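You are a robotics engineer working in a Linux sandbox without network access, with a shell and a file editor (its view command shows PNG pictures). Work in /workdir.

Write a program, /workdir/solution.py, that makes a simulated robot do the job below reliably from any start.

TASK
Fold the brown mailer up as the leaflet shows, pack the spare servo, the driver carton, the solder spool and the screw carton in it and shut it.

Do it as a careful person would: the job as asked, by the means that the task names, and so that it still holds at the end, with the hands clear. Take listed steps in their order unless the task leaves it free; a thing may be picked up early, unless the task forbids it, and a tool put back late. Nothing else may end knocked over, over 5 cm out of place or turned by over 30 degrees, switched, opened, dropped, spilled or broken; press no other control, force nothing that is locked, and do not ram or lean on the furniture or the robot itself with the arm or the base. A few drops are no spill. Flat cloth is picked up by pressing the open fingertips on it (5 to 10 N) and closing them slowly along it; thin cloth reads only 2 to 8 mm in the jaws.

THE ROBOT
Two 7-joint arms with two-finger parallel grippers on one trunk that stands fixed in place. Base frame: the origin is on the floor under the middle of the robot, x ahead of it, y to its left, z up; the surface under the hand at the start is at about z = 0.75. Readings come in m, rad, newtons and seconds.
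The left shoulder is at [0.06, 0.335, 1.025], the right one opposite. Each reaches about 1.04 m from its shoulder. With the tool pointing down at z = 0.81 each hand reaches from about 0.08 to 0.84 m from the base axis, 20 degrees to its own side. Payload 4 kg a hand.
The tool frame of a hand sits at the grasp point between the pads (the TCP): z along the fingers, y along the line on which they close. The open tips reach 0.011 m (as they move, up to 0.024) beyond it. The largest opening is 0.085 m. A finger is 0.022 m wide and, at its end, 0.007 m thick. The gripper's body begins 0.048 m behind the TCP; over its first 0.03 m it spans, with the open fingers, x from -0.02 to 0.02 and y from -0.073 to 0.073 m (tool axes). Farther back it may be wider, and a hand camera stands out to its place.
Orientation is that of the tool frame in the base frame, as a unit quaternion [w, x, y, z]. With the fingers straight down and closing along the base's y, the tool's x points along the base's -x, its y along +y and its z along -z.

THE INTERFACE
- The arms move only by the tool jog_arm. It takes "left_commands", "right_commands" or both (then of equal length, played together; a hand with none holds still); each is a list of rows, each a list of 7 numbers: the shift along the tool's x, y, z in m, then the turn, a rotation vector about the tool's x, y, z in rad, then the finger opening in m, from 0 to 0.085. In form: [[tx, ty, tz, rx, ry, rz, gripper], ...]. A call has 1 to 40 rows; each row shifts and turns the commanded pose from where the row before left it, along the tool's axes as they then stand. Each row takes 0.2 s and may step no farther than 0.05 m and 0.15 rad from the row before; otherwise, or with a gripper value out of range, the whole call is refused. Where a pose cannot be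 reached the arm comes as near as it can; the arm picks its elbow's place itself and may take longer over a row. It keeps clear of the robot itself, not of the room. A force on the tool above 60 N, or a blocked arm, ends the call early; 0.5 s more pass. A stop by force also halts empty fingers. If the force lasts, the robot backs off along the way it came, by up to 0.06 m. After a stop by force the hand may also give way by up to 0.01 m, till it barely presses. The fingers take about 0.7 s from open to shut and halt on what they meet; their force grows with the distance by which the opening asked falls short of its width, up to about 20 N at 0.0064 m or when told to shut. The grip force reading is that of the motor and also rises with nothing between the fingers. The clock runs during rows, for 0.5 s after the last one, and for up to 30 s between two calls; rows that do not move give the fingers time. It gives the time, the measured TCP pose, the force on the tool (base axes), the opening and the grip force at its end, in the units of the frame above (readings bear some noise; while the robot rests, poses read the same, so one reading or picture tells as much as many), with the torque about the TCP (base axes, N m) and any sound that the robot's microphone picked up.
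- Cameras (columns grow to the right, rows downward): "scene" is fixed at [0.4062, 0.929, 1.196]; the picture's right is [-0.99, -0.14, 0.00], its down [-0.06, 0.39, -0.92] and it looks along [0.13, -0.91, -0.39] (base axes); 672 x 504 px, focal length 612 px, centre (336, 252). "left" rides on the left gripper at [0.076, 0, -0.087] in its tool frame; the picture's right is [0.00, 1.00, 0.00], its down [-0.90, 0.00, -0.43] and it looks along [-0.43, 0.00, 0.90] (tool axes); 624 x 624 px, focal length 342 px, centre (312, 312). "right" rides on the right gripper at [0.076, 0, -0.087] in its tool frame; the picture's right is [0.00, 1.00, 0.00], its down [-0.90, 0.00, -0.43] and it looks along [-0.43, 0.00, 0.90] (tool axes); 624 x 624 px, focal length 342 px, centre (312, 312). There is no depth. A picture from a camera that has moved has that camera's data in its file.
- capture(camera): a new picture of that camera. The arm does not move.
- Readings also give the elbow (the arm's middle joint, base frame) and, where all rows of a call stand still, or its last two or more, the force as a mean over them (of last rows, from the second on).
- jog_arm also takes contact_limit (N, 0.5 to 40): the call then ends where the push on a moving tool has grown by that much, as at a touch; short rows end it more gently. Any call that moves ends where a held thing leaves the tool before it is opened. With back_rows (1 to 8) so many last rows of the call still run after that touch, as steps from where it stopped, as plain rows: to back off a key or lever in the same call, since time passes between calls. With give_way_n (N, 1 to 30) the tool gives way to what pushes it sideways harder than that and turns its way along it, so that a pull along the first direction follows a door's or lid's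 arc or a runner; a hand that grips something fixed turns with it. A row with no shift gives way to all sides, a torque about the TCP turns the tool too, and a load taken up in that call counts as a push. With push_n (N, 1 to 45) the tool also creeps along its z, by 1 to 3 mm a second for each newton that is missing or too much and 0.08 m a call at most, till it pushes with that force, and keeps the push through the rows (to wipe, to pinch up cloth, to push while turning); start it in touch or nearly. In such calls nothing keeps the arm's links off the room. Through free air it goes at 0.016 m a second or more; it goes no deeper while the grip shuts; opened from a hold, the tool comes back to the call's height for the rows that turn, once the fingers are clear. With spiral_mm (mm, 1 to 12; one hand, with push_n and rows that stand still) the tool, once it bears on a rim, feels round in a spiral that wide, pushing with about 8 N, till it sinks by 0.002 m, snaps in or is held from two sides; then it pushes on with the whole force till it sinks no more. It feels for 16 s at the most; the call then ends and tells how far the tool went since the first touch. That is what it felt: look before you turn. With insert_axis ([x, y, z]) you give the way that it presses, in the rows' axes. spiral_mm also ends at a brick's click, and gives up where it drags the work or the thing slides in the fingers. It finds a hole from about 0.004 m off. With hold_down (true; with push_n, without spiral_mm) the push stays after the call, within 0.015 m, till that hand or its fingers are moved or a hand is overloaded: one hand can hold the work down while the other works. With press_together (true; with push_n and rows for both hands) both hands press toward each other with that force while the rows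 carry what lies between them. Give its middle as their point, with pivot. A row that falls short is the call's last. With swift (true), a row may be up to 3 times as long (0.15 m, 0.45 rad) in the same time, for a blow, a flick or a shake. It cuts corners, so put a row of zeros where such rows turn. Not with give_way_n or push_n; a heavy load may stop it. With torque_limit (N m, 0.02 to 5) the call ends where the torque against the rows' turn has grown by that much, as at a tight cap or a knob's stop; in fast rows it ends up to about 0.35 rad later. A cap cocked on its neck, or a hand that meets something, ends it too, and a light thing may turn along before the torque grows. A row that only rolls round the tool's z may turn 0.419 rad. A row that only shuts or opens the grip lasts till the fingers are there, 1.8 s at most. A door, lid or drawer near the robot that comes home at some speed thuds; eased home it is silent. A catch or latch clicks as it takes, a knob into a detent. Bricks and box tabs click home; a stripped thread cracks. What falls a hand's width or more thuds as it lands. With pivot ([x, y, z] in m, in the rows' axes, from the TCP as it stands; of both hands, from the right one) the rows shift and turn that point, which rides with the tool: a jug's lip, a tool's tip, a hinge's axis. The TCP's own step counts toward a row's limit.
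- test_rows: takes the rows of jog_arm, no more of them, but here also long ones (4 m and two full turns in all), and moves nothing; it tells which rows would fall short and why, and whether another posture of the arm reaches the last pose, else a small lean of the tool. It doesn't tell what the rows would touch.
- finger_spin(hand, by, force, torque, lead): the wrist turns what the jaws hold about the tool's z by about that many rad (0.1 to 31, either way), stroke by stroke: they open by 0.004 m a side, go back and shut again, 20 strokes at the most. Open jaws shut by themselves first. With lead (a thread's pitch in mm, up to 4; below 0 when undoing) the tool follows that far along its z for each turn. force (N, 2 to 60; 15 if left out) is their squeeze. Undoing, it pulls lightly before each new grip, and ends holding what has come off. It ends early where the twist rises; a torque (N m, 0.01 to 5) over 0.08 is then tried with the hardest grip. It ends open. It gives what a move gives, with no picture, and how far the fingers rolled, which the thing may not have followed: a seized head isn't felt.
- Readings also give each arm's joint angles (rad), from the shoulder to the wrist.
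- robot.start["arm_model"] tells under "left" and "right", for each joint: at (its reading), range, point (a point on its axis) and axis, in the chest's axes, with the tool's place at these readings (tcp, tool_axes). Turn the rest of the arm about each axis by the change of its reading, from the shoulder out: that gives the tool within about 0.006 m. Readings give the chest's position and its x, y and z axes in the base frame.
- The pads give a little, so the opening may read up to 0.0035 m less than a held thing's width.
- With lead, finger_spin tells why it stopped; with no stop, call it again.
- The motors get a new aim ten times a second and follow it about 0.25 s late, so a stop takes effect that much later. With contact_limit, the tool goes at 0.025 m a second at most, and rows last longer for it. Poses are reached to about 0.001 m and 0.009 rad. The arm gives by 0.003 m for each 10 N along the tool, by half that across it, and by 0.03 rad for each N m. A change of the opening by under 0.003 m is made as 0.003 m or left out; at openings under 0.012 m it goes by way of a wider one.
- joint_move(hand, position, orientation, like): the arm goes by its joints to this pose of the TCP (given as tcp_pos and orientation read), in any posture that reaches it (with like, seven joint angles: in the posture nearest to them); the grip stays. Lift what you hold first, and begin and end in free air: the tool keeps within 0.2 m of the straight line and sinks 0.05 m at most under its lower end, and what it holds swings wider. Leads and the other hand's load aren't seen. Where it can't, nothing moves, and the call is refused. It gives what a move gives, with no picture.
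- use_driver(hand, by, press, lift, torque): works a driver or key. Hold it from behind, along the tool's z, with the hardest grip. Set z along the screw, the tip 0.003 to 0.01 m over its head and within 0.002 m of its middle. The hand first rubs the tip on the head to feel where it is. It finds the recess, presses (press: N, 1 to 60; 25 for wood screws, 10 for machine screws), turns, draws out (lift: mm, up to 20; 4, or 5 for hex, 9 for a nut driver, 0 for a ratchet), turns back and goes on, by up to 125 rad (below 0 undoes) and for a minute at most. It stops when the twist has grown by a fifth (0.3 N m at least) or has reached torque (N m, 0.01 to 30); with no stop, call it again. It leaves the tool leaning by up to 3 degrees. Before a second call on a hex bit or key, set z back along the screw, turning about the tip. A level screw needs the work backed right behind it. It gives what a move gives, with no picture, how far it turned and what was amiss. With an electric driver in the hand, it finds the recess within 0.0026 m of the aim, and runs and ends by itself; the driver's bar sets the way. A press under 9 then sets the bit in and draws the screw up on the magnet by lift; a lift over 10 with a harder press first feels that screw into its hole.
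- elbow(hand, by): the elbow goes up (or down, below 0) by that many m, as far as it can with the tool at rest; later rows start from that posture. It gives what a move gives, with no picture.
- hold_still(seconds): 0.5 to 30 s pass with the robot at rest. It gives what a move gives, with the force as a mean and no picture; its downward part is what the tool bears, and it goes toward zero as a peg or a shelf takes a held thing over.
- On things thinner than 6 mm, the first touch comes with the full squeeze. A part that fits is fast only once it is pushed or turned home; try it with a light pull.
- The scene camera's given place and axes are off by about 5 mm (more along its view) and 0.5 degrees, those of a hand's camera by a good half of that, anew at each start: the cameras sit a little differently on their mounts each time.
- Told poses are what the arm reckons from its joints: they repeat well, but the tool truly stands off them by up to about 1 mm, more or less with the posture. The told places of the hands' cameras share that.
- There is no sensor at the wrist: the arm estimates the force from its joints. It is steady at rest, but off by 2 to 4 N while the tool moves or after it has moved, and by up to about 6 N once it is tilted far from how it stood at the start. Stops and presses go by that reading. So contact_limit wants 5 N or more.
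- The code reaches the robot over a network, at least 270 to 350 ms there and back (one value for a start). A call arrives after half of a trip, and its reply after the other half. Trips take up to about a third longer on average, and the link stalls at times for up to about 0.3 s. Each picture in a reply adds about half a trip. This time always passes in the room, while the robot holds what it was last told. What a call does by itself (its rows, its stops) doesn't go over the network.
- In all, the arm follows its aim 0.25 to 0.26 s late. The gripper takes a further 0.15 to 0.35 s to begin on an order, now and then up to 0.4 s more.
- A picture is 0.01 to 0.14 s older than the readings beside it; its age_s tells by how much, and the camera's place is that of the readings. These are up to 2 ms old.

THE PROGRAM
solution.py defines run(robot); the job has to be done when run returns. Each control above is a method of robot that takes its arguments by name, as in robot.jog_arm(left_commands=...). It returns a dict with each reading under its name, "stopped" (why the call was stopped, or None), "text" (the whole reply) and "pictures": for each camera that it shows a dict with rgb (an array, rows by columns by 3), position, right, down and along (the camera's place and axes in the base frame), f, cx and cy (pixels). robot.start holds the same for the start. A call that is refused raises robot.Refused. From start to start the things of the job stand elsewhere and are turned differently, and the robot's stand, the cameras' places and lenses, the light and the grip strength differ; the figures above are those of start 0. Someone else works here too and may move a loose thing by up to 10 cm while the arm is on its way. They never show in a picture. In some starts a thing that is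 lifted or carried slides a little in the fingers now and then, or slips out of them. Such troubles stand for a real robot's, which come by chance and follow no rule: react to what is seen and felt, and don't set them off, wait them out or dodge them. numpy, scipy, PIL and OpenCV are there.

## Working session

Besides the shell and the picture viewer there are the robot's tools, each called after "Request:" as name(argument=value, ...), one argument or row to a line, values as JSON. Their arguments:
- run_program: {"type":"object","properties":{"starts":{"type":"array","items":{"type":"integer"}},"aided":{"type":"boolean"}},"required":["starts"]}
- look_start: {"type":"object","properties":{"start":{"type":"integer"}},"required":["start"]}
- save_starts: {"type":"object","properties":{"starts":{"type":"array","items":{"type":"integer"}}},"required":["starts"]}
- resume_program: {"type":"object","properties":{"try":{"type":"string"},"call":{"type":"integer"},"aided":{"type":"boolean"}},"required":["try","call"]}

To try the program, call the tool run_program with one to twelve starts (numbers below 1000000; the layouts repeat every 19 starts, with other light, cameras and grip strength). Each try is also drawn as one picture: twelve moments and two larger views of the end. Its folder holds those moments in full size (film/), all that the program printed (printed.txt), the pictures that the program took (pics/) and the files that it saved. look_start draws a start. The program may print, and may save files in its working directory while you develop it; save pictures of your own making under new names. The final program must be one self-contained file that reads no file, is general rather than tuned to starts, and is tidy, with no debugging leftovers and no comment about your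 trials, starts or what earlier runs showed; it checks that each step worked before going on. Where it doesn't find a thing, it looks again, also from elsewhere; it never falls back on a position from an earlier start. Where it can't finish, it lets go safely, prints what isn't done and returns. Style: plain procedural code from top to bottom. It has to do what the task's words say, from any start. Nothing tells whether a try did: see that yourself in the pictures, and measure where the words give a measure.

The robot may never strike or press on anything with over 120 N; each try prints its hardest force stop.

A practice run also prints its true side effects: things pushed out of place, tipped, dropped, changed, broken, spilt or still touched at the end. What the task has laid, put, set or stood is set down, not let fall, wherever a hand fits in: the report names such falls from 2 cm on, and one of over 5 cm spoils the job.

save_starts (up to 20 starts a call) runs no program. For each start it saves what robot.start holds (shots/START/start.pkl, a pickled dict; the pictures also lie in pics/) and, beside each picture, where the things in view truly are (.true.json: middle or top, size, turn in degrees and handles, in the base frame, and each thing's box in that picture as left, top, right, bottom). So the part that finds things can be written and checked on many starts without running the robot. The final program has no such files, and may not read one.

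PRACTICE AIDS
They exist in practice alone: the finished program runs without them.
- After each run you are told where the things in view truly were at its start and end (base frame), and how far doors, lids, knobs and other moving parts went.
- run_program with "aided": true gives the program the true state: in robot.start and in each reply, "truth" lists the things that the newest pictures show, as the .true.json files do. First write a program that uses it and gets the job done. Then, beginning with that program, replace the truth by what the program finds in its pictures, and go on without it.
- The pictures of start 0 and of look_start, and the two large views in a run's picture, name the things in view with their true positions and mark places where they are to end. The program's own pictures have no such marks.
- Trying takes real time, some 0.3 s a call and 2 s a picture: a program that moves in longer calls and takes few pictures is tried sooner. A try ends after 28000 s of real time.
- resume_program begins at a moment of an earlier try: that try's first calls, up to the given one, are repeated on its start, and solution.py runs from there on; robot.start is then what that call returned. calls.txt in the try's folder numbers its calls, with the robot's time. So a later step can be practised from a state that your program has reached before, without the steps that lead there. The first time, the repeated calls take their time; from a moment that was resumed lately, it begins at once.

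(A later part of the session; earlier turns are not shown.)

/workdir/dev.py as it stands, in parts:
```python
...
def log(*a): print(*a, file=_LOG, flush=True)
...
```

Request:
run_program(
  starts=[15,16,17,18,22,25,31,33],
  aided=true,
)

```text
start 15: the program ran to its end; ended at 902 s after 407 calls; force stops 0; side effects: none; picture: runs/061_start15/film.png
truly, at the start (base frame, m): brown mailer middle [0.485, 0.122, 0.751], turned -53.0 degrees; spare servo middle [0.361, -0.26, 0.766], turned 100.0 degrees; brown mailer inside top [0.488, 0.124, 0.753], turned -53.0 degrees; driver carton middle [0.346, -0.177, 0.764], turned 100.0 degrees; solder spool middle [0.449, -0.245, 0.765], turned 100.0 degrees; screw carton middle [0.435, -0.162, 0.764], turned 100.0 degrees; picking board middle [0.398, -0.211, 0.753], turned 100.0 degrees; brown mailer front wall middle [0.419, 0.072, 0.751], turned to 0.0 degrees (shut 90.0, open 0.0); brown mailer left outer wall middle [0.417, 0.211, 0.751], turned to -0.0 degrees (shut 90.0, open 0.0); brown mailer left front ear middle [0.358, 0.155, 0.751], turned to -0.0 degrees (shut 90.0, open 0.0); brown mailer back wall middle [0.551, 0.172, 0.751], turned to -0.0 degrees (shut 90.0, open 0.0); brown mailer left wall top middle [0.398, 0.237, 0.751], turned to 0.0 degrees (shut 90.0, open 0.0); brown mailer left back ear middle [0.488, 0.254, 0.751], turned to 0.0 degrees (shut 90.0, open 0.0); brown mailer right front ear middle [0.483, -0.01, 0.751], turned to -0.0 degrees (shut 90.0, open 0.0); brown mailer right outer wall middle [0.553, 0.032, 0.751], turned to -0.0 degrees (shut 90.0, open 0.0); brown mailer left inner wall middle [0.379, 0.263, 0.751], turned to 0.0 degrees (shut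 90.0, open 0.0)
truly, at the end (base frame, m): brown mailer middle [0.376, 0.173, 0.751], turned -89.0 degrees; driver carton middle [0.359, 0.209, 0.761], turned 92.0 degrees; screw carton middle [0.361, 0.14, 0.761], turned 91.0 degrees; brown mailer right lid wing middle [0.377, 0.103, 0.83], turned to 97.8 degrees (shut 90.0, open 0.0); brown mailer left lid wing middle [0.374, 0.241, 0.83], turned to 99.0 degrees (shut 90.0, open 0.0); brown mailer right wall top middle [0.378, 0.092, 0.81], turned to 79.8 degrees (shut 90.0, open 0.0); brown mailer tuck flap middle [0.327, 0.171, 0.874], turned to 54.4 degrees (shut 90.0, open 0.0); brown mailer lid middle [0.39, 0.173, 0.845], turned to 46.5 degrees (shut 90.0, open 0.0); brown mailer left wall top middle [0.375, 0.253, 0.81], turned to 80.2 degrees (shut 90.0, open 0.0); brown mailer right outer wall middle [0.378, 0.089, 0.781], turned to 89.6 degrees (shut 90.0, open 0.0); brown mailer right inner wall middle [0.378, 0.096, 0.782], turned to 99.4 degrees (shut 90.0, open 0.0); brown mailer left outer wall middle [0.374, 0.256, 0.781], turned to 89.6 degrees (shut 90.0, open 0.0); brown mailer left inner wall middle [0.375, 0.249, 0.782], turned to 98.9 degrees (shut 90.0, open 0.0); brown mailer back wall middle [0.43, 0.174, 0.781], turned to 91.3 degrees (shut 90.0, open 0.0); brown mailer front wall middle [0.323, 0.171, 0.78], turned to 91.3 degrees (shut 90.0, open 0.0); picking board middle [0.398, -0.211, 0.753], turned 100.0 degrees
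truly, parts that move: brown mailer front wall turns from 90 (shut) to 0 (open) degrees: 0 at the start, 0 to 146 on the way, 91.3 at the end; brown mailer left outer wall turns from 90 (shut) to 0 (open) degrees: -0 at the start, -0 to 90.5 on the way, 89.6 at the end; brown mailer left front ear turns from 90 (shut) to 0 (open) degrees: -0 at the start, -27.1 to 152.4 on the way, 89.5 at the end; brown mailer back wall turns from 90 (shut) to 0 (open) degrees: -0 at the start, -0 to 153.9 on the way, 91.3 at the end; brown mailer left wall top turns from 90 (shut) to 0 (open) degrees: 0 at the start, 0 to 98.8 on the way, 80.2 at the end; brown mailer left back ear turns from 90 (shut) to 0 (open) degrees: 0 at the start, -50.8 to 148.2 on the way, 89.5 at the end; brown mailer right front ear turns from 90 (shut) to 0 (open) degrees: -0 at the start, -27.1 to 152.1 on the way, 89.5 at the end; brown mailer right outer wall turns from 90 (shut) to 0 (open) degrees: -0 at the start, -0.3 to 90.4 on the way, 89.6 at the end
While trying to shut the lid: the lid is not shut with its flap inside
While trying to shut the lid: the mailer cannot be made out
While trying to shut the lid: the mailer cannot be made out
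While trying to shut the lid: the mailer cannot be made out

start 16: the program ran to its end; ended at 790 s after 349 calls; force stops 0; side effects: none; picture: runs/061_start16/film.png
truly, at the start (base frame, m): brown mailer middle [0.416, 0.099, 0.751], turned -96.0 degrees; spare servo middle [0.446, -0.197, 0.766], turned -89.0 degrees; brown mailer inside top [0.42, 0.099, 0.753], turned -96.0 degrees; driver carton middle [0.447, -0.281, 0.764], turned -89.0 degrees; solder spool middle [0.356, -0.198, 0.765], turned -89.0 degrees; screw carton middle [0.357, -0.282, 0.764], turned -89.0 degrees; brown mailer back wall middle [0.499, 0.091, 0.751], turned to -0.0 degrees (shut 90.0, open 0.0); picking board middle [0.401, -0.24, 0.753], turned -89.0 degrees; brown mailer left outer wall middle [0.427, 0.211, 0.751], turned to -0.0 degrees (shut 90.0, open 0.0); brown mailer left back ear middle [0.508, 0.194, 0.751], turned to 0.0 degrees (shut 90.0, open 0.0); brown mailer front wall middle [0.334, 0.108, 0.751], turned to 0.0 degrees (shut 90.0, open 0.0); brown mailer right back ear middle [0.487, -0.012, 0.751], turned to 0.0 degrees (shut 90.0, open 0.0); brown mailer right outer wall middle [0.405, -0.013, 0.751], turned to -0.0 degrees (shut 90.0, open 0.0); brown mailer left wall top middle [0.431, 0.243, 0.751], turned to 0.0 degrees (shut 90.0, open 0.0); brown mailer lid middle [0.58, 0.083, 0.751], turned to -0.0 degrees (shut 90.0, open 0.0); brown mailer left front ear middle [0.345, 0.21, 0.751], turned to -0.0 degrees (shut 90.0, open 0.0)
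truly, at the end (base frame, m): brown mailer right wall top middle [0.38, 0.091, 0.81], turned to 79.7 degrees (shut 90.0, open 0.0); brown mailer left wall top middle [0.378, 0.252, 0.81], turned to 80.6 degrees (shut 90.0, open 0.0); brown mailer right front ear middle [0.35, 0.091, 0.78], turned to 89.5 degrees (shut 90.0, open 0.0); brown mailer left front ear middle [0.347, 0.251, 0.78], turned to 89.5 degrees (shut 90.0, open 0.0); brown mailer left outer wall middle [0.378, 0.255, 0.781], turned to 89.6 degrees (shut 90.0, open 0.0); brown mailer right outer wall middle [0.381, 0.088, 0.781], turned to 89.6 degrees (shut 90.0, open 0.0); brown mailer right inner wall middle [0.38, 0.095, 0.782], turned to 99.5 degrees (shut 90.0, open 0.0); brown mailer left inner wall middle [0.378, 0.248, 0.782], turned to 98.6 degrees (shut 90.0, open 0.0); brown mailer right lid wing middle [0.381, 0.103, 0.786], turned to 98.2 degrees (shut 90.0, open 0.0); brown mailer left lid wing middle [0.379, 0.241, 0.786], turned to 98.2 degrees (shut 90.0, open 0.0); brown mailer lid middle [0.38, 0.172, 0.807], turned to 91.2 degrees (shut 90.0, open 0.0); brown mailer front wall middle [0.325, 0.171, 0.78], turned to 89.0 degrees (shut 90.0, open 0.0); brown mailer tuck flap middle [0.328, 0.171, 0.779], turned to 88.4 degrees (shut 90.0, open 0.0); brown mailer back wall middle [0.433, 0.172, 0.781], turned to 91.3 degrees (shut 90.0, open 0.0); picking board middle [0.401, -0.24, 0.753], turned -89.0 degrees
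truly, parts that move: brown mailer back wall turns from 90 (shut) to 0 (open) degrees: -0 at the start, -0 to 154.7 on the way, 91.3 at the end; brown mailer left outer wall turns from 90 (shut) to 0 (open) degrees: -0 at the start, -0 to 90.5 on the way, 89.6 at the end; brown mailer left back ear turns from 90 (shut) to 0 (open) degrees: 0 at the start, -53.5 to 148.3 on the way, 89.5 at the end; brown mailer front wall turns from 90 (shut) to 0 (open) degrees: 0 at the start, 0 to 146.2 on the way, 89 at the end; brown mailer right back ear turns from 90 (shut) to 0 (open) degrees: 0 at the start, -53.5 to 148.4 on the way, 89.5 at the end; brown mailer right outer wall turns from 90 (shut) to 0 (open) degrees: -0 at the start, -0 to 90.5 on the way, 89.6 at the end; brown mailer left wall top turns from 90 (shut) to 0 (open) degrees: 0 at the start, 0 to 98.9 on the way, 80.6 at the end; brown mailer lid turns from 90 (shut) to 0 (open) degrees: -0 at the start, -39.8 to 91.2 on the way, 91.2 at the end

start 17: the program ran to its end; ended at 792 s after 341 calls; force stops 0; side effects: none; picture: runs/061_start17/film.png
truly, at the start (base frame, m): brown mailer middle [0.358, 0.183, 0.751], turned -124.0 degrees; spare servo middle [0.447, -0.089, 0.766], turned -5.0 degrees; brown mailer inside top [0.362, 0.181, 0.753], turned -124.0 degrees; driver carton middle [0.531, -0.097, 0.764], turned -5.0 degrees; solder spool middle [0.439, -0.179, 0.765], turned -5.0 degrees; screw carton middle [0.522, -0.186, 0.764], turned -5.0 degrees; picking board middle [0.485, -0.138, 0.753], turned -5.0 degrees; brown mailer back wall middle [0.427, 0.136, 0.751], turned to -0.0 degrees (shut 90.0, open 0.0); brown mailer left back ear middle [0.484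, 0.222, 0.751], turned to 0.0 degrees (shut 90.0, open 0.0); brown mailer left outer wall middle [0.422, 0.276, 0.751], turned to -0.0 degrees (shut 90.0, open 0.0); brown mailer lid middle [0.494, 0.09, 0.751], turned to -0.0 degrees (shut 90.0, open 0.0); orange t-shirt middle [0.665, -0.414, 0.789], its own corners (two of the hem, then the upper outer ends) [[0.67, -0.333, 0.756], [0.688, -0.409, 0.755], [0.567, -0.43, 0.755], [0.738, -0.353, 0.757]], the middle of its top edge [0.613, -0.506, 0.756], 17% lying open; brown mailer right lid wing middle [0.442, 0.013, 0.751], turned to 0.0 degrees (shut 90.0, open 0.0); shirt tub middle [0.655, -0.405, 0.79], turned -180.0 degrees; brown mailer left lid wing middle [0.547, 0.167, 0.751], turned to 0.0 degrees (shut 90.0, open 0.0); brown mailer left wall top middle [0.44, 0.303, 0.751], turned to 0.0 degrees (shut 90.0, open 0.0)
truly, at the end (base frame, m): brown mailer right wall top middle [0.38, 0.092, 0.81], turned to 78.5 degrees (shut 90.0, open 0.0); brown mailer left wall top middle [0.379, 0.252, 0.81], turned to 80.5 degrees (shut 90.0, open 0.0); brown mailer left front ear middle [0.348, 0.252, 0.78], turned to 89.5 degrees (shut 90.0, open 0.0); brown mailer right outer wall middle [0.38, 0.088, 0.781], turned to 89.6 degrees (shut 90.0, open 0.0); brown mailer left outer wall middle [0.379, 0.255, 0.781], turned to 89.6 degrees (shut 90.0, open 0.0); brown mailer right inner wall middle [0.38, 0.095, 0.782], turned to 100.7 degrees (shut 90.0, open 0.0); brown mailer right lid wing middle [0.38, 0.103, 0.786], turned to 97.8 degrees (shut 90.0, open 0.0); brown mailer left inner wall middle [0.379, 0.248, 0.782], turned to 98.7 degrees (shut 90.0, open 0.0); brown mailer left lid wing middle [0.38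, 0.241, 0.786], turned to 98.0 degrees (shut 90.0, open 0.0); brown mailer lid middle [0.38, 0.172, 0.807], turned to 91.2 degrees (shut 90.0, open 0.0); brown mailer front wall middle [0.325, 0.172, 0.78], turned to 89.1 degrees (shut 90.0, open 0.0); brown mailer tuck flap middle [0.328, 0.172, 0.779], turned to 88.4 degrees (shut 90.0, open 0.0); brown mailer back wall middle [0.433, 0.172, 0.781], turned to 91.3 degrees (shut 90.0, open 0.0); picking board middle [0.485, -0.138, 0.753], turned -5.0 degrees
truly, parts that move: brown mailer back wall turns from 90 (shut) to 0 (open) degrees: -0 at the start, -0 to 152 on the way, 91.3 at the end; brown mailer left back ear turns from 90 (shut) to 0 (open) degrees: 0 at the start, -44 to 150.1 on the way, 89.5 at the end; brown mailer left outer wall turns from 90 (shut) to 0 (open) degrees: -0 at the start, -0 to 90.5 on the way, 89.6 at the end; brown mailer lid turns from 90 (shut) to 0 (open) degrees: -0 at the start, -39.8 to 91.2 on the way, 91.2 at the end; brown mailer right lid wing turns from 90 (shut) to 0 (open) degrees: 0 at the start, 0 to 172 on the way, 97.8 at the end; brown mailer left lid wing turns from 90 (shut) to 0 (open) degrees: 0 at the start, 0 to 172 on the way, 98 at the end; brown mailer left wall top turns from 90 (shut) to 0 (open) degrees: 0 at the start, 0 to 99 on the way, 80.5 at the end; brown mailer tuck flap turns from 90 (shut) to 0 (open) degrees: -0 at the start, -35.5 to 114.5 on the way, 88.4 at the end

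start 18: the program ran to its end; ended at 858 s after 379 calls; force stops 0; side effects: none; picture: runs/061_start18/film.png
truly, at the start (base frame, m): brown mailer middle [0.331, 0.222, 0.751], turned -76.0 degrees; spare servo middle [0.458, -0.118, 0.766], turned -95.0 degrees; brown mailer inside top [0.334, 0.223, 0.753], turned -76.0 degrees; driver carton middle [0.451, -0.202, 0.764], turned -95.0 degrees; solder spool middle [0.369, -0.11, 0.765], turned -95.0 degrees; screw carton middle [0.361, -0.194, 0.764], turned -95.0 degrees; brown mailer right lid wing middle [0.513, 0.171, 0.751], turned to 0.0 degrees (shut 90.0, open 0.0); brown mailer right back ear middle [0.434, 0.141, 0.751], turned to 0.0 degrees (shut 90.0, open 0.0); brown mailer lid middle [0.49, 0.261, 0.751], turned to -0.0 degrees (shut 90.0, open 0.0); brown mailer tuck flap middle [0.566, 0.28, 0.751], turned to -0.0 degrees (shut 90.0, open 0.0); brown mailer back wall middle [0.411, 0.242, 0.751], turned to -0.0 degrees (shut 90.0, open 0.0); mailer leaflet middle [0.753, 0.198, 0.883], turned -72.0 degrees; brown mailer right outer wall middle [0.357, 0.113, 0.751], turned to -0.0 degrees (shut 90.0, open 0.0); brown mailer right wall top middle [0.365, 0.081, 0.751], turned to 0.0 degrees (shut 90.0, open 0.0); brown mailer left lid wing middle [0.469, 0.352, 0.751], turned to 0.0 degrees (shut 90.0, open 0.0); brown mailer right inner wall middle [0.372, 0.051, 0.751], turned to 0.0 degrees (shut 90.0, open 0.0)
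truly, at the end (base frame, m): brown mailer right wall top middle [0.377, 0.097, 0.81], turned to 80.8 degrees (shut 90.0, open 0.0); brown mailer left wall top middle [0.379, 0.258, 0.81], turned to 80.5 degrees (shut 90.0, open 0.0); brown mailer left front ear middle [0.349, 0.258, 0.779], turned to 89.5 degrees (shut 90.0, open 0.0); brown mailer right outer wall middle [0.377, 0.094, 0.781], turned to 89.6 degrees (shut 90.0, open 0.0); brown mailer left outer wall middle [0.379, 0.261, 0.781], turned to 89.6 degrees (shut 90.0, open 0.0); brown mailer right inner wall middle [0.377, 0.101, 0.782], turned to 98.4 degrees (shut 90.0, open 0.0); brown mailer right lid wing middle [0.378, 0.109, 0.786], turned to 99.9 degrees (shut 90.0, open 0.0); brown mailer left inner wall middle [0.379, 0.254, 0.782], turned to 98.7 degrees (shut 90.0, open 0.0); brown mailer left lid wing middle [0.38, 0.247, 0.786], turned to 97.9 degrees (shut 90.0, open 0.0); brown mailer lid middle [0.379, 0.178, 0.807], turned to 91.3 degrees (shut 90.0, open 0.0); brown mailer front wall middle [0.324, 0.178, 0.78], turned to 89.2 degrees (shut 90.0, open 0.0); brown mailer tuck flap middle [0.327, 0.178, 0.779], turned to 88.3 degrees (shut 90.0, open 0.0); picking board middle [0.41, -0.156, 0.753], turned -95.0 degrees; brown mailer back wall middle [0.432, 0.177, 0.781], turned to 91.3 degrees (shut 90.0, open 0.0)
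truly, parts that move: brown mailer right lid wing turns from 90 (shut) to 0 (open) degrees: 0 at the start, 0 to 172 on the way, 99.9 at the end; brown mailer right back ear turns from 90 (shut) to 0 (open) degrees: 0 at the start, -54.9 to 142.9 on the way, 89.5 at the end; brown mailer lid turns from 90 (shut) to 0 (open) degrees: -0 at the start, -40.4 to 91.3 on the way, 91.3 at the end; brown mailer tuck flap turns from 90 (shut) to 0 (open) degrees: -0 at the start, -32.6 to 113.2 on the way, 88.3 at the end; brown mailer back wall turns from 90 (shut) to 0 (open) degrees: -0 at the start, -0 to 155.1 on the way, 91.3 at the end; brown mailer right outer wall turns from 90 (shut) to 0 (open) degrees: -0 at the start, -1 to 90.5 on the way, 89.6 at the end; brown mailer right wall top turns from 90 (shut) to 0 (open) degrees: 0 at the start, -0.6 to 99.2 on the way, 80.8 at the end; brown mailer left lid wing turns from 90 (shut) to 0 (open) degrees: 0 at the start, 0 to 172 on the way, 97.9 at the end

start 22: the program ran to its end; ended at 764 s after 342 calls; force stops 0; side effects: none; picture: runs/061_start22/film.png
truly, at the start (base frame, m): brown mailer middle [0.432, 0.143, 0.751], turned -132.0 degrees; spare servo middle [0.328, -0.287, 0.766], turned 86.0 degrees; brown mailer inside top [0.435, 0.14, 0.753], turned -132.0 degrees; driver carton middle [0.334, -0.204, 0.764], turned 86.0 degrees; solder spool middle [0.418, -0.293, 0.765], turned 86.0 degrees; screw carton middle [0.423, -0.21, 0.764], turned 86.0 degrees; picking board middle [0.376, -0.249, 0.753], turned 86.0 degrees; brown mailer back wall middle [0.495, 0.087, 0.751], turned to -0.0 degrees (shut 90.0, open 0.0); brown mailer right back ear middle [0.425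, 0.011, 0.751], turned to 0.0 degrees (shut 90.0, open 0.0); brown mailer right outer wall middle [0.358, 0.059, 0.751], turned to -0.0 degrees (shut 90.0, open 0.0); brown mailer lid middle [0.555, 0.033, 0.751], turned to -0.0 degrees (shut 90.0, open 0.0); brown mailer right lid wing middle [0.494, -0.037, 0.751], turned to 0.0 degrees (shut 90.0, open 0.0); brown mailer right wall top middle [0.336, 0.034, 0.751], turned to 0.0 degrees (shut 90.0, open 0.0); brown mailer left back ear middle [0.562, 0.166, 0.751], turned to 0.0 degrees (shut 90.0, open 0.0); brown mailer front wall middle [0.371, 0.198, 0.751], turned to 0.0 degrees (shut 90.0, open 0.0); brown mailer right inner wall middle [0.315, 0.011, 0.751], turned to 0.0 degrees (shut 90.0, open 0.0)
truly, at the end (base frame, m): brown mailer middle [0.38, 0.172, 0.751], turned -89.0 degrees; brown mailer right wall top middle [0.381, 0.092, 0.81], turned to 80.4 degrees (shut 90.0, open 0.0); brown mailer left wall top middle [0.379, 0.253, 0.81], turned to 80.8 degrees (shut 90.0, open 0.0); brown mailer left front ear middle [0.348, 0.252, 0.779], turned to 89.5 degrees (shut 90.0, open 0.0); brown mailer left outer wall middle [0.379, 0.256, 0.781], turned to 89.6 degrees (shut 90.0, open 0.0); brown mailer right outer wall middle [0.381, 0.089, 0.781], turned to 89.6 degrees (shut 90.0, open 0.0); brown mailer right inner wall middle [0.381, 0.096, 0.782], turned to 98.8 degrees (shut 90.0, open 0.0); brown mailer left inner wall middle [0.379, 0.249, 0.782], turned to 98.4 degrees (shut 90.0, open 0.0); brown mailer right lid wing middle [0.381, 0.103, 0.786], turned to 97.8 degrees (shut 90.0, open 0.0); brown mailer left lid wing middle [0.379, 0.241, 0.786], turned to 98.0 degrees (shut 90.0, open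 0.0); brown mailer lid middle [0.38, 0.172, 0.807], turned to 91.2 degrees (shut 90.0, open 0.0); brown mailer front wall middle [0.325, 0.172, 0.78], turned to 89.1 degrees (shut 90.0, open 0.0); brown mailer tuck flap middle [0.328, 0.172, 0.779], turned to 88.3 degrees (shut 90.0, open 0.0); brown mailer back wall middle [0.433, 0.173, 0.781], turned to 91.3 degrees (shut 90.0, open 0.0); picking board middle [0.376, -0.249, 0.753], turned 86.0 degrees
truly, parts that move: brown mailer back wall turns from 90 (shut) to 0 (open) degrees: -0 at the start, -0 to 154.1 on the way, 91.3 at the end; brown mailer right back ear turns from 90 (shut) to 0 (open) degrees: 0 at the start, -51.6 to 148.8 on the way, 89.5 at the end; brown mailer right outer wall turns from 90 (shut) to 0 (open) degrees: -0 at the start, -0.2 to 90.5 on the way, 89.6 at the end; brown mailer lid turns from 90 (shut) to 0 (open) degrees: -0 at the start, -39.8 to 91.2 on the way, 91.2 at the end; brown mailer right lid wing turns from 90 (shut) to 0 (open) degrees: 0 at the start, 0 to 172 on the way, 97.8 at the end; brown mailer right wall top turns from 90 (shut) to 0 (open) degrees: 0 at the start, -0.6 to 98.7 on the way, 80.4 at the end; brown mailer left back ear turns from 90 (shut) to 0 (open) degrees: 0 at the start, -51.6 to 149.6 on the way, 89.5 at the end; brown mailer front wall turns from 90 (shut) to 0 (open) degrees: 0 at the start, 0 to 146.1 on the way, 89.1 at the end

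start 25: the program ran to its end; ended at 800 s after 340 calls; force stops 0; side effects: none; picture: runs/061_start25/film.png
truly, at the start (base frame, m): brown mailer middle [0.439, 0.159, 0.751], turned -168.0 degrees; spare servo middle [0.545, -0.168, 0.766], turned -90.0 degrees; brown mailer inside top [0.44, 0.155, 0.753], turned -168.0 degrees; driver carton middle [0.545, -0.252, 0.764], turned -90.0 degrees; solder spool middle [0.455, -0.168, 0.765], turned -90.0 degrees; screw carton middle [0.455, -0.252, 0.764], turned -90.0 degrees; picking board middle [0.5, -0.21, 0.753], turned -90.0 degrees; brown mailer tuck flap middle [0.487, -0.078, 0.751], turned to -0.0 degrees (shut 90.0, open 0.0); brown mailer front wall middle [0.422, 0.24, 0.751], turned to 0.0 degrees (shut 90.0, open 0.0); brown mailer back wall middle [0.455, 0.077, 0.751], turned to -0.0 degrees (shut 90.0, open 0.0); brown mailer right outer wall middle [0.329, 0.136, 0.751], turned to -0.0 degrees (shut 90.0, open 0.0); brown mailer lid middle [0.472, -0.002, 0.751], turned to -0.0 degrees (shut 90.0, open 0.0); brown mailer left outer wall middle [0.549, 0.181, 0.751], turned to -0.0 degrees (shut 90.0, open 0.0); brown mailer right front ear middle [0.321, 0.218, 0.751], turned to -0.0 degrees (shut 90.0, open 0.0); brown mailer right back ear middle [0.354, 0.058, 0.751], turned to 0.0 degrees (shut 90.0, open 0.0); brown mailer left front ear middle [0.524, 0.26, 0.751], turned to -0.0 degrees (shut 90.0, open 0.0)
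truly, at the end (base frame, m): brown mailer right wall top middle [0.38, 0.093, 0.81], turned to 79.2 degrees (shut 90.0, open 0.0); brown mailer left wall top middle [0.38, 0.253, 0.81], turned to 80.6 degrees (shut 90.0, open 0.0); brown mailer left front ear middle [0.349, 0.253, 0.78], turned to 89.5 degrees (shut 90.0, open 0.0); brown mailer right outer wall middle [0.38, 0.089, 0.781], turned to 89.6 degrees (shut 90.0, open 0.0); brown mailer left outer wall middle [0.38, 0.256, 0.781], turned to 89.6 degrees (shut 90.0, open 0.0); brown mailer right inner wall middle [0.38, 0.096, 0.782], turned to 100.0 degrees (shut 90.0, open 0.0); brown mailer right lid wing middle [0.381, 0.104, 0.786], turned to 98.0 degrees (shut 90.0, open 0.0); brown mailer left inner wall middle [0.38, 0.249, 0.782], turned to 98.6 degrees (shut 90.0, open 0.0); brown mailer left lid wing middle [0.38, 0.242, 0.786], turned to 98.2 degrees (shut 90.0, open 0.0); brown mailer lid middle [0.38, 0.173, 0.807], turned to 91.2 degrees (shut 90.0, open 0.0); brown mailer front wall middle [0.325, 0.173, 0.78], turned to 89.1 degrees (shut 90.0, open 0.0); brown mailer tuck flap middle [0.328, 0.173, 0.779], turned to 88.4 degrees (shut 90.0, open 0.0); brown mailer back wall middle [0.433, 0.173, 0.781], turned to 91.3 degrees (shut 90.0, open 0.0); picking board middle [0.5, -0.21, 0.753], turned -90.0 degrees
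truly, parts that move: brown mailer tuck flap turns from 90 (shut) to 0 (open) degrees: -0 at the start, -32.5 to 114.4 on the way, 88.4 at the end; brown mailer front wall turns from 90 (shut) to 0 (open) degrees: 0 at the start, 0 to 146.8 on the way, 89.1 at the end; brown mailer back wall turns from 90 (shut) to 0 (open) degrees: -0 at the start, -0 to 155.1 on the way, 91.3 at the end; brown mailer right outer wall turns from 90 (shut) to 0 (open) degrees: -0 at the start, -0.7 to 90.4 on the way, 89.6 at the end; brown mailer lid turns from 90 (shut) to 0 (open) degrees: -0 at the start, -40.5 to 91.2 on the way, 91.2 at the end; brown mailer left outer wall turns from 90 (shut) to 0 (open) degrees: -0 at the start, -0 to 90.4 on the way, 89.6 at the end; brown mailer right front ear turns from 90 (shut) to 0 (open) degrees: -0 at the start, -27.9 to 156.1 on the way, 89.5 at the end; brown mailer right back ear turns from 90 (shut) to 0 (open) degrees: 0 at the start, -55.1 to 139.3 on the way, 89.5 at the end

start 31: the program ran to its end; ended at 798 s after 352 calls; force stops 0; side effects: none; picture: runs/061_start31/film.png
truly, at the start (base frame, m): brown mailer middle [0.49, 0.14, 0.751], turned -156.0 degrees; spare servo middle [0.59, -0.243, 0.766], turned -94.0 degrees; brown mailer inside top [0.491, 0.137, 0.753], turned -156.0 degrees; driver carton middle [0.585, -0.327, 0.764], turned -94.0 degrees; solder spool middle [0.5, -0.238, 0.765], turned -94.0 degrees; screw carton middle [0.495, -0.322, 0.764], turned -94.0 degrees; brown mailer left outer wall middle [0.592, 0.186, 0.751], turned to -0.0 degrees (shut 90.0, open 0.0); brown mailer front wall middle [0.456, 0.216, 0.751], turned to 0.0 degrees (shut 90.0, open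 0.0); brown mailer back wall middle [0.524, 0.064, 0.751], turned to -0.0 degrees (shut 90.0, open 0.0); brown mailer left front ear middle [0.551, 0.257, 0.751], turned to -0.0 degrees (shut 90.0, open 0.0); brown mailer left wall top middle [0.622, 0.199, 0.751], turned to 0.0 degrees (shut 90.0, open 0.0); brown mailer left back ear middle [0.618, 0.108, 0.751], turned to 0.0 degrees (shut 90.0, open 0.0); brown mailer left inner wall middle [0.651, 0.212, 0.751], turned to 0.0 degrees (shut 90.0, open 0.0); brown mailer right outer wall middle [0.387, 0.095, 0.751], turned to -0.0 degrees (shut 90.0, open 0.0); brown mailer right front ear middle [0.362, 0.173, 0.751], turned to -0.0 degrees (shut 90.0, open 0.0); brown mailer right back ear middle [0.428, 0.024, 0.751], turned to 0.0 degrees (shut 90.0, open 0.0)
truly, at the end (base frame, m): brown mailer right wall top middle [0.378, 0.095, 0.81], turned to 79.4 degrees (shut 90.0, open 0.0); brown mailer left wall top middle [0.374, 0.255, 0.81], turned to 80.5 degrees (shut 90.0, open 0.0); brown mailer left front ear middle [0.343, 0.254, 0.78], turned to 89.5 degrees (shut 90.0, open 0.0); brown mailer left outer wall middle [0.374, 0.258, 0.781], turned to 89.6 degrees (shut 90.0, open 0.0); brown mailer right front ear middle [0.348, 0.094, 0.78], turned to 89.5 degrees (shut 90.0, open 0.0); brown mailer right outer wall middle [0.379, 0.092, 0.781], turned to 89.6 degrees (shut 90.0, open 0.0); brown mailer left inner wall middle [0.374, 0.251, 0.782], turned to 98.7 degrees (shut 90.0, open 0.0); brown mailer right inner wall middle [0.378, 0.099, 0.782], turned to 99.8 degrees (shut 90.0, open 0.0); brown mailer right lid wing middle [0.379, 0.106, 0.786], turned to 98.7 degrees (shut 90.0, open 0.0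); brown mailer left lid wing middle [0.375, 0.244, 0.786], turned to 98.6 degrees (shut 90.0, open 0.0); brown mailer lid middle [0.376, 0.175, 0.807], turned to 91.2 degrees (shut 90.0, open 0.0); brown mailer front wall middle [0.322, 0.173, 0.78], turned to 88.8 degrees (shut 90.0, open 0.0); brown mailer tuck flap middle [0.325, 0.173, 0.779], turned to 88.4 degrees (shut 90.0, open 0.0); brown mailer back wall middle [0.429, 0.177, 0.781], turned to 91.3 degrees (shut 90.0, open 0.0); picking board middle [0.543, -0.282, 0.753], turned -94.0 degrees
truly, parts that move: brown mailer left outer wall turns from 90 (shut) to 0 (open) degrees: -0 at the start, -0 to 90.4 on the way, 89.6 at the end; brown mailer front wall turns from 90 (shut) to 0 (open) degrees: 0 at the start, 0 to 146.7 on the way, 88.8 at the end; brown mailer back wall turns from 90 (shut) to 0 (open) degrees: -0 at the start, -0 to 152.6 on the way, 91.3 at the end; brown mailer left front ear turns from 90 (shut) to 0 (open) degrees: -0 at the start, -27.9 to 152.9 on the way, 89.5 at the end; brown mailer left wall top turns from 90 (shut) to 0 (open) degrees: 0 at the start, 0 to 98.8 on the way, 80.5 at the end; brown mailer left back ear turns from 90 (shut) to 0 (open) degrees: 0 at the start, -46.3 to 148 on the way, 89.5 at the end; brown mailer left inner wall turns from 90 (shut) to 0 (open) degrees: 0 at the start, 0 to 109.5 on the way, 98.7 at the end; brown mailer right outer wall turns from 90 (shut) to 0 (open) degrees: -0 at the start, -0 to 90.5 on the way, 89.6 at the end

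start 33: the program ran to its end; ended at 1206 s after 444 calls; force stops 0; side effects: none; picture: runs/061_start33/film.png
truly, at the start (base frame, m): brown mailer middle [0.359, 0.238, 0.751], turned -83.0 degrees; spare servo middle [0.445, -0.059, 0.766], turned -85.0 degrees; brown mailer inside top [0.363, 0.239, 0.753], turned -83.0 degrees; driver carton middle [0.452, -0.142, 0.764], turned -85.0 degrees; solder spool middle [0.355, -0.066, 0.765], turned -85.0 degrees; screw carton middle [0.362, -0.15, 0.764], turned -85.0 degrees; brown mailer lid middle [0.522, 0.259, 0.751], turned to -0.0 degrees (shut 90.0, open 0.0); brown mailer back wall middle [0.441, 0.249, 0.751], turned to -0.0 degrees (shut 90.0, open 0.0); brown mailer right lid wing middle [0.534, 0.166, 0.751], turned to 0.0 degrees (shut 90.0, open 0.0); brown mailer right back ear middle [0.453, 0.146, 0.751], turned to 0.0 degrees (shut 90.0, open 0.0); picking board middle [0.403, -0.104, 0.753], turned -85.0 degrees; brown mailer tuck flap middle [0.599, 0.269, 0.751], turned to -0.0 degrees (shut 90.0, open 0.0); brown mailer left lid wing middle [0.511, 0.351, 0.751], turned to 0.0 degrees (shut 90.0, open 0.0); brown mailer left back ear middle [0.426, 0.351, 0.751], turned to 0.0 degrees (shut 90.0, open 0.0); orange t-shirt middle [0.615, -0.364, 0.789], its own corners (two of the hem, then the upper outer ends) [[0.62, -0.283, 0.756], [0.638, -0.359, 0.755], [0.517, -0.38, 0.755], [0.688, -0.303, 0.757]], the middle of its top edge [0.563, -0.456, 0.756], 17% lying open; shirt tub middle [0.605, -0.355, 0.79], turned -180.0 degrees
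truly, at the end (base frame, m): brown mailer middle [0.386, 0.224, 0.751], turned -89.0 degrees; spare servo middle [0.445, -0.059, 0.766], turned -85.0 degrees; brown mailer inside top [0.39, 0.224, 0.753], turned -89.0 degrees; driver carton middle [0.452, -0.142, 0.764], turned -85.0 degrees; solder spool middle [0.355, -0.066, 0.765], turned -85.0 degrees; screw carton middle [0.362, -0.15, 0.764], turned -85.0 degrees; brown mailer right lid wing middle [0.445, 0.132, 0.862], turned to 0.1 degrees (shut 90.0, open 0.0); brown mailer left lid wing middle [0.426, 0.309, 0.861], turned to 53.5 degrees (shut 90.0, open 0.0); brown mailer tuck flap middle [0.44, 0.225, 0.939], turned to -1.5 degrees (shut 90.0, open 0.0); brown mailer lid middle [0.444, 0.225, 0.861], turned to 11.0 degrees (shut 90.0, open 0.0); brown mailer left inner wall middle [0.385, 0.314, 0.81], turned to 66.6 degrees (shut 90.0, open 0.0); brown mailer left wall top middle [0.384, 0.342, 0.801], turned to 49.4 degrees (shut 90.0, open 0.0); brown mailer right back ear middle [0.421, 0.143, 0.782], turned to 85.3 degrees (shut 90.0, open 0.0); brown mailer left back ear middle [0.419, 0.307, 0.782], turned to 84.1 degrees (shut 90.0, open 0.0); brown mailer right front ear middle [0.356, 0.142, 0.78], turned to 85.3 degrees (shut 90.0, open 0.0); brown mailer left outer wall middle [0.385, 0.325, 0.775], turned to 52.1 degrees (shut 90.0, open 0.0)
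truly, parts that move: brown mailer lid turns from 90 (shut) to 0 (open) degrees: -0 at the start, -0.1 to 26.2 on the way, 11 at the end; brown mailer back wall turns from 90 (shut) to 0 (open) degrees: -0 at the start, -0 to 150.5 on the way, 82.8 at the end; brown mailer right lid wing turns from 90 (shut) to 0 (open) degrees: 0 at the start, 0 to 0.2 on the way, 0.1 at the end; brown mailer right back ear turns from 90 (shut) to 0 (open) degrees: 0 at the start, -37.9 to 149.2 on the way, 85.3 at the end; brown mailer tuck flap turns from 90 (shut) to 0 (open) degrees: -0 at the start, -38.9 to 88.9 on the way, -1.5 at the end; brown mailer left lid wing turns from 90 (shut) to 0 (open) degrees: 0 at the start, 0 to 95 on the way, 53.5 at the end; brown mailer left back ear turns from 90 (shut) to 0 (open) degrees: 0 at the start, -37.9 to 149.7 on the way, 84.1 at the end; brown mailer right inner wall turns from 90 (shut) to 0 (open) degrees: 0 at the start, 0 to 0.6 on the way, 0.2 at the end
While trying to lock the left side wall: a side wall does not lock in its slots
While trying to lock the left side wall: a side wall does not lock in its slots
While trying to lock the left side wall: a side wall does not lock in its slots
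While trying to lock the left side wall: a side wall does not lock in its slots
```

```bash
cd /workdir; cat > sm.sh <<'E'
for d in $(ls -d runs/$1_start* | sort -t t -k3 -n); do echo -n "${d##*start}: "; grep -E "^#|TROUBLE|!!|END|ELBOW" $d/log.txt | grep -v "heard: click" | cut -c1-110 | sed -E 's/^(#[0-9]+) .* t=/\1:/; s/ +!!([0-9]+) stopped in row [0-9]+ \((.).*LTT/L\2/; s/<run_path>.Trouble: //' | tr '\n' ' ' | cut -c1-${2:-330}; echo; done
E
sh sm.sh 061; echo; sed -n '/^#13/,$p' runs/061_start15/log.txt | cut -c1-200 | head -14; echo; sed -n '/^#2/,$p' runs/061_start33/log.txt | cut -c1-170 | head -42
```

```text
15: #0:0 #1:57 #2:80 #3:139 Lr Lr #4:256 #5:306 #6:357 #7:426 #8:528 Ll #9:590 #10:627 #11:661 #12:697 #13:738 TROUBLE 344 the lid is not shut with its flap inside #13:796 TROUBLE 364 the mailer cannot be made out #13:830 TROUBLE 382 the mailer cannot be made out #13:864 TROUBLE 400 the mailer cannot be made out END t= 900.5 LEFT ['

16: #0:0 #1:58 #2:78 #3:138 Lr Lr #4:257 #5:307 #6:361 #7:426 #8:523 #9:584 #10:622 #11:659 #12:705 #13:743 END t= 789.2  [] 

17: #0:0 #1:57 #2:80 #3:140 Lr #4:256 #5:305 #6:359 #7:423 #8:522 #9:584 #10:625 #11:665 #12:701 #13:741 END t= 790.6  [] 

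18: #0:0 #1:57 #2:78 #3:137 Lr Lr #4:256 #5:309 #6:365 #7:432 #8:533 #9:597 Lr #10:682 #11:717 #12:750 Lr #13:809 END t= 856.5  [] 

22: #0:0 #1:58 #2:79 #3:137 Lr Lr #4:251 #5:301 #6:352 Ll #7:418 #8:513 #9:573 #10:613 #11:647 #12:684 #13:718 END t= 763.4  [] 

25: #0:0 #1:58 #2:81 #3:143 Lr #4:260 #5:313 #6:368 Ll #7:435 #8:538 #9:602 #10:642 #11:680 #12:715 #13:752 END t= 799.2  [] 

31: #0:0 #1:58 #2:81 #3:140 Lr Lr #4:259 #5:304 #6:356 #7:422 Lr #8:524 #9:588 #10:629 #11:678 #12:713 #13:750 END t= 796.6  [] 

33: #0:0 #1:54 #2:73 #3:179 Lr Lr #4:296 #5:347 #6:402 Ll Ll Ll TROUBLE 212 a side wall does not lock in its slots #6:594 Ll Ll Ll Ll Ll TROUBLE 280 a side wall does not lock in its slots #6:802 Ll TROUBLE 344 a side wall does not lock in its slots #6:985 Ll Ll Ll Ll Ll TROUBLE 413 a side wall does not lock in its slots    !!424 rig


#13 shut the lid call 327 t=738
 look@330 q0.93 (381,173,-90) BW~87 LID~-35 LOW~87 ROW~88 TF~35 err -0.7,0.0,0.0 | 
  g shut_lid 3.2
  g shut_lid 46.4
 look@344 q0.88 (377,173,-89) BW~91 LID~46 LOW~88 ROW~88 TF~53 err -0.3,0.6,0.2 | 
TROUBLE 344 <run_path>.Trouble: the lid is not shut with its flap inside
 peek trouble err -0.3,0.6,0.2 | BW=91 LID=46 TF=54 l:[-197.1  -35.7  130.3] F[1.  1.5 2. ] g0.0 r:[169.9 -39.3 150.6] F[0.6 1.8 0.4] g0.0
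 look@353 q0.88 (376,173,-89) BW~91 LID~46 LOW~88 ROW~89 TF~51 err 0.0,0.3,0.2 | 
#13 shut the lid call 353 t=796
 look@364 q0.34 (376,173,-89) MOVED BW~91 LID~46 LOW~88 ROW~89 TF~51 err 0.0,0.3,0.2 | 
TROUBLE 364 <run_path>.Trouble: the mailer cannot be made out
 peek trouble err 0.0,0.3,0.2 |  l:[-194.8  -44.7  280.3] F[ 1.4 -0.8  0.1] g0.0 r:[170.7 -40.3 279.7] F[ 0.2  0.5 -0.7] g0.0
 look@371 q0.88 (376,173,-89) BW~91 LID~46 LOW~88 ROW~88 TF~50 err -0.0,0.4,0.2 | 
#13 shut the lid call 371 t=830

#2 fold up the front wall call 40 t=73
 look@44 q0.99 (341,205,-88)  err -0.3,0.2,0.5 | 
  press left [ 0.1  6.6 29.7] [ 0.1 18.   8.1]
  kinked [-0.1 17.9  8.1] F[-0.2  6.2 29.7] [ 23.4 -93.6  47.7] F[-0.7 -1.1 -1.9]
 look@59 q0.83 (340,206,-89) FW~1 err -0.6,0.9,0.5 | 
  press left [-0.4  5.7 27.5] [ 0.  18.7  8.2]
  kinked [ 0.1 18.5  8.2] F[-0.2  6.  27.5] [ 23.2 -97.3  47. ] F[-0.6 -6.7  1.5]
 look@74 q0.84 (339,205,-88) FW~75 err -0.4,0.7,0.6 | FW=88 LFE=-13 RFE=-13
#3 fold up the back wall call 74 t=179
  press right [ 1.   0.8 13.5] [ -3.1 -12.5   6.8]
  kinked [ -2.3 232.8  49.4] F[-5.6 17.1 36.1] [ -6.  -25.    6.5] F[  2.1 -11.2  15.1]
   !!88 stopped in row 3 (right hand): LTT
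 look@92 q0.87 (340,202,-87) TF~30 LID~0 err 1.6,0.7,0.1 | TF=33
  press right [ 2.4 -1.4 23.4] [167.3   0.5   8.1]
   !!109 stopped in row 3 (right hand): LTT
 look@112 q0.68 (337,204,-86) BW~96 FW~84 err -0.5,0.7,-0.2 | 
#4 fold in the left ears call 112 t=296
 look@115 q0.68 (337,203,-86) BW~91 LID~9 FW~84 err -0.3,0.7,-0.1 | FW=84 LID=9 RBE=-19 TF=5
 look@120 q0.71 (378,202,-90) BW~92 LID~5 err 0.1,1.9,0.3 | BW=90 FW=90
 look@130 q0.79 (378,202,-90) BW~83 LID~10 LFE~87 LBE~87 err 0.6,1.7,0.4 | BW=83 LBE=86 LFE=86
 look@134 q0.69 (377,202,-90) BW~82 LID~10 err -0.7,-0.1,-0.9 | 
#5 fold in the right ears call 134 t=347
 look@137 q0.74 (378,202,-89) BW~82 LID~11 FW~88 err -0.6,1.4,-0.3 | FW=88
 look@142 q0.63 (376,319,-90) BW~85 LID~5 err 0.3,1.2,0.4 | FW=90
 look@152 q0.78 (376,319,-89) BW~81 LID~10 RFE~87 RBE~87 err -0.3,1.0,0.5 | BW=81 RBE=86 RFE=86
 look@156 q0.73 (376,320,-89) BW~80 LID~10 err -0.5,0.1,0.5 | 
#6 lock the left side wall call 156 t=402
 look@159 q0.9 (377,319,-89) BW~80 LID~10 FW~89 err -0.3,0.6,0.7 | FW=88
 look@164 q0.85 (378,202,-90) BW~80 LID~9 err 0.3,2.1,0.4 | FW=90
  g roll_side 46.8
   !!177 stopped in row 3 (left hand): LTT
   !!178 stopped in row 3 (left hand): LTT
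 look@181 q0.62 (381,202,-89) BW~79 LID~3 LOW~46 err 1.8,1.0,0.6 | BW=71 LIW=48 LOW=50 LWT=33
  g roll_side 9.5
 look@196 q0.63 (383,201,-89) BW~90 LID~-2 LOW~45 err 4.4,1.1,0.0 | BW=81 LIW=70
  g roll_side 52.4
   !!209 stopped in row 3 (left hand): LTT
 look@212 q0.66 (386,200,-89) BW~92 LID~-2 LOW~39 err 2.1,1.5,0.3 | BW=86 LBE=84 LLW=27
TROUBLE 212 <run_path>.Trouble: a side wall does not lock in its slots
 peek trouble err 2.1,1.5,0.3 | LIW=77 LOW=43 LWT=35 l:[-171.7  -41.   149.9] F[ 2.1 -3.1 -0.2] g0.0 r:[ 12.6 -55.4   8.2] F[-1.5  1.5  7.8] g2.8
 look@221 q0.66 (385,202,-88) BW~85 LID~9 LOW~43 err -0.2,0.3,0.6 | LIW=75
#6 lock the left side wall call 221 t=594
```

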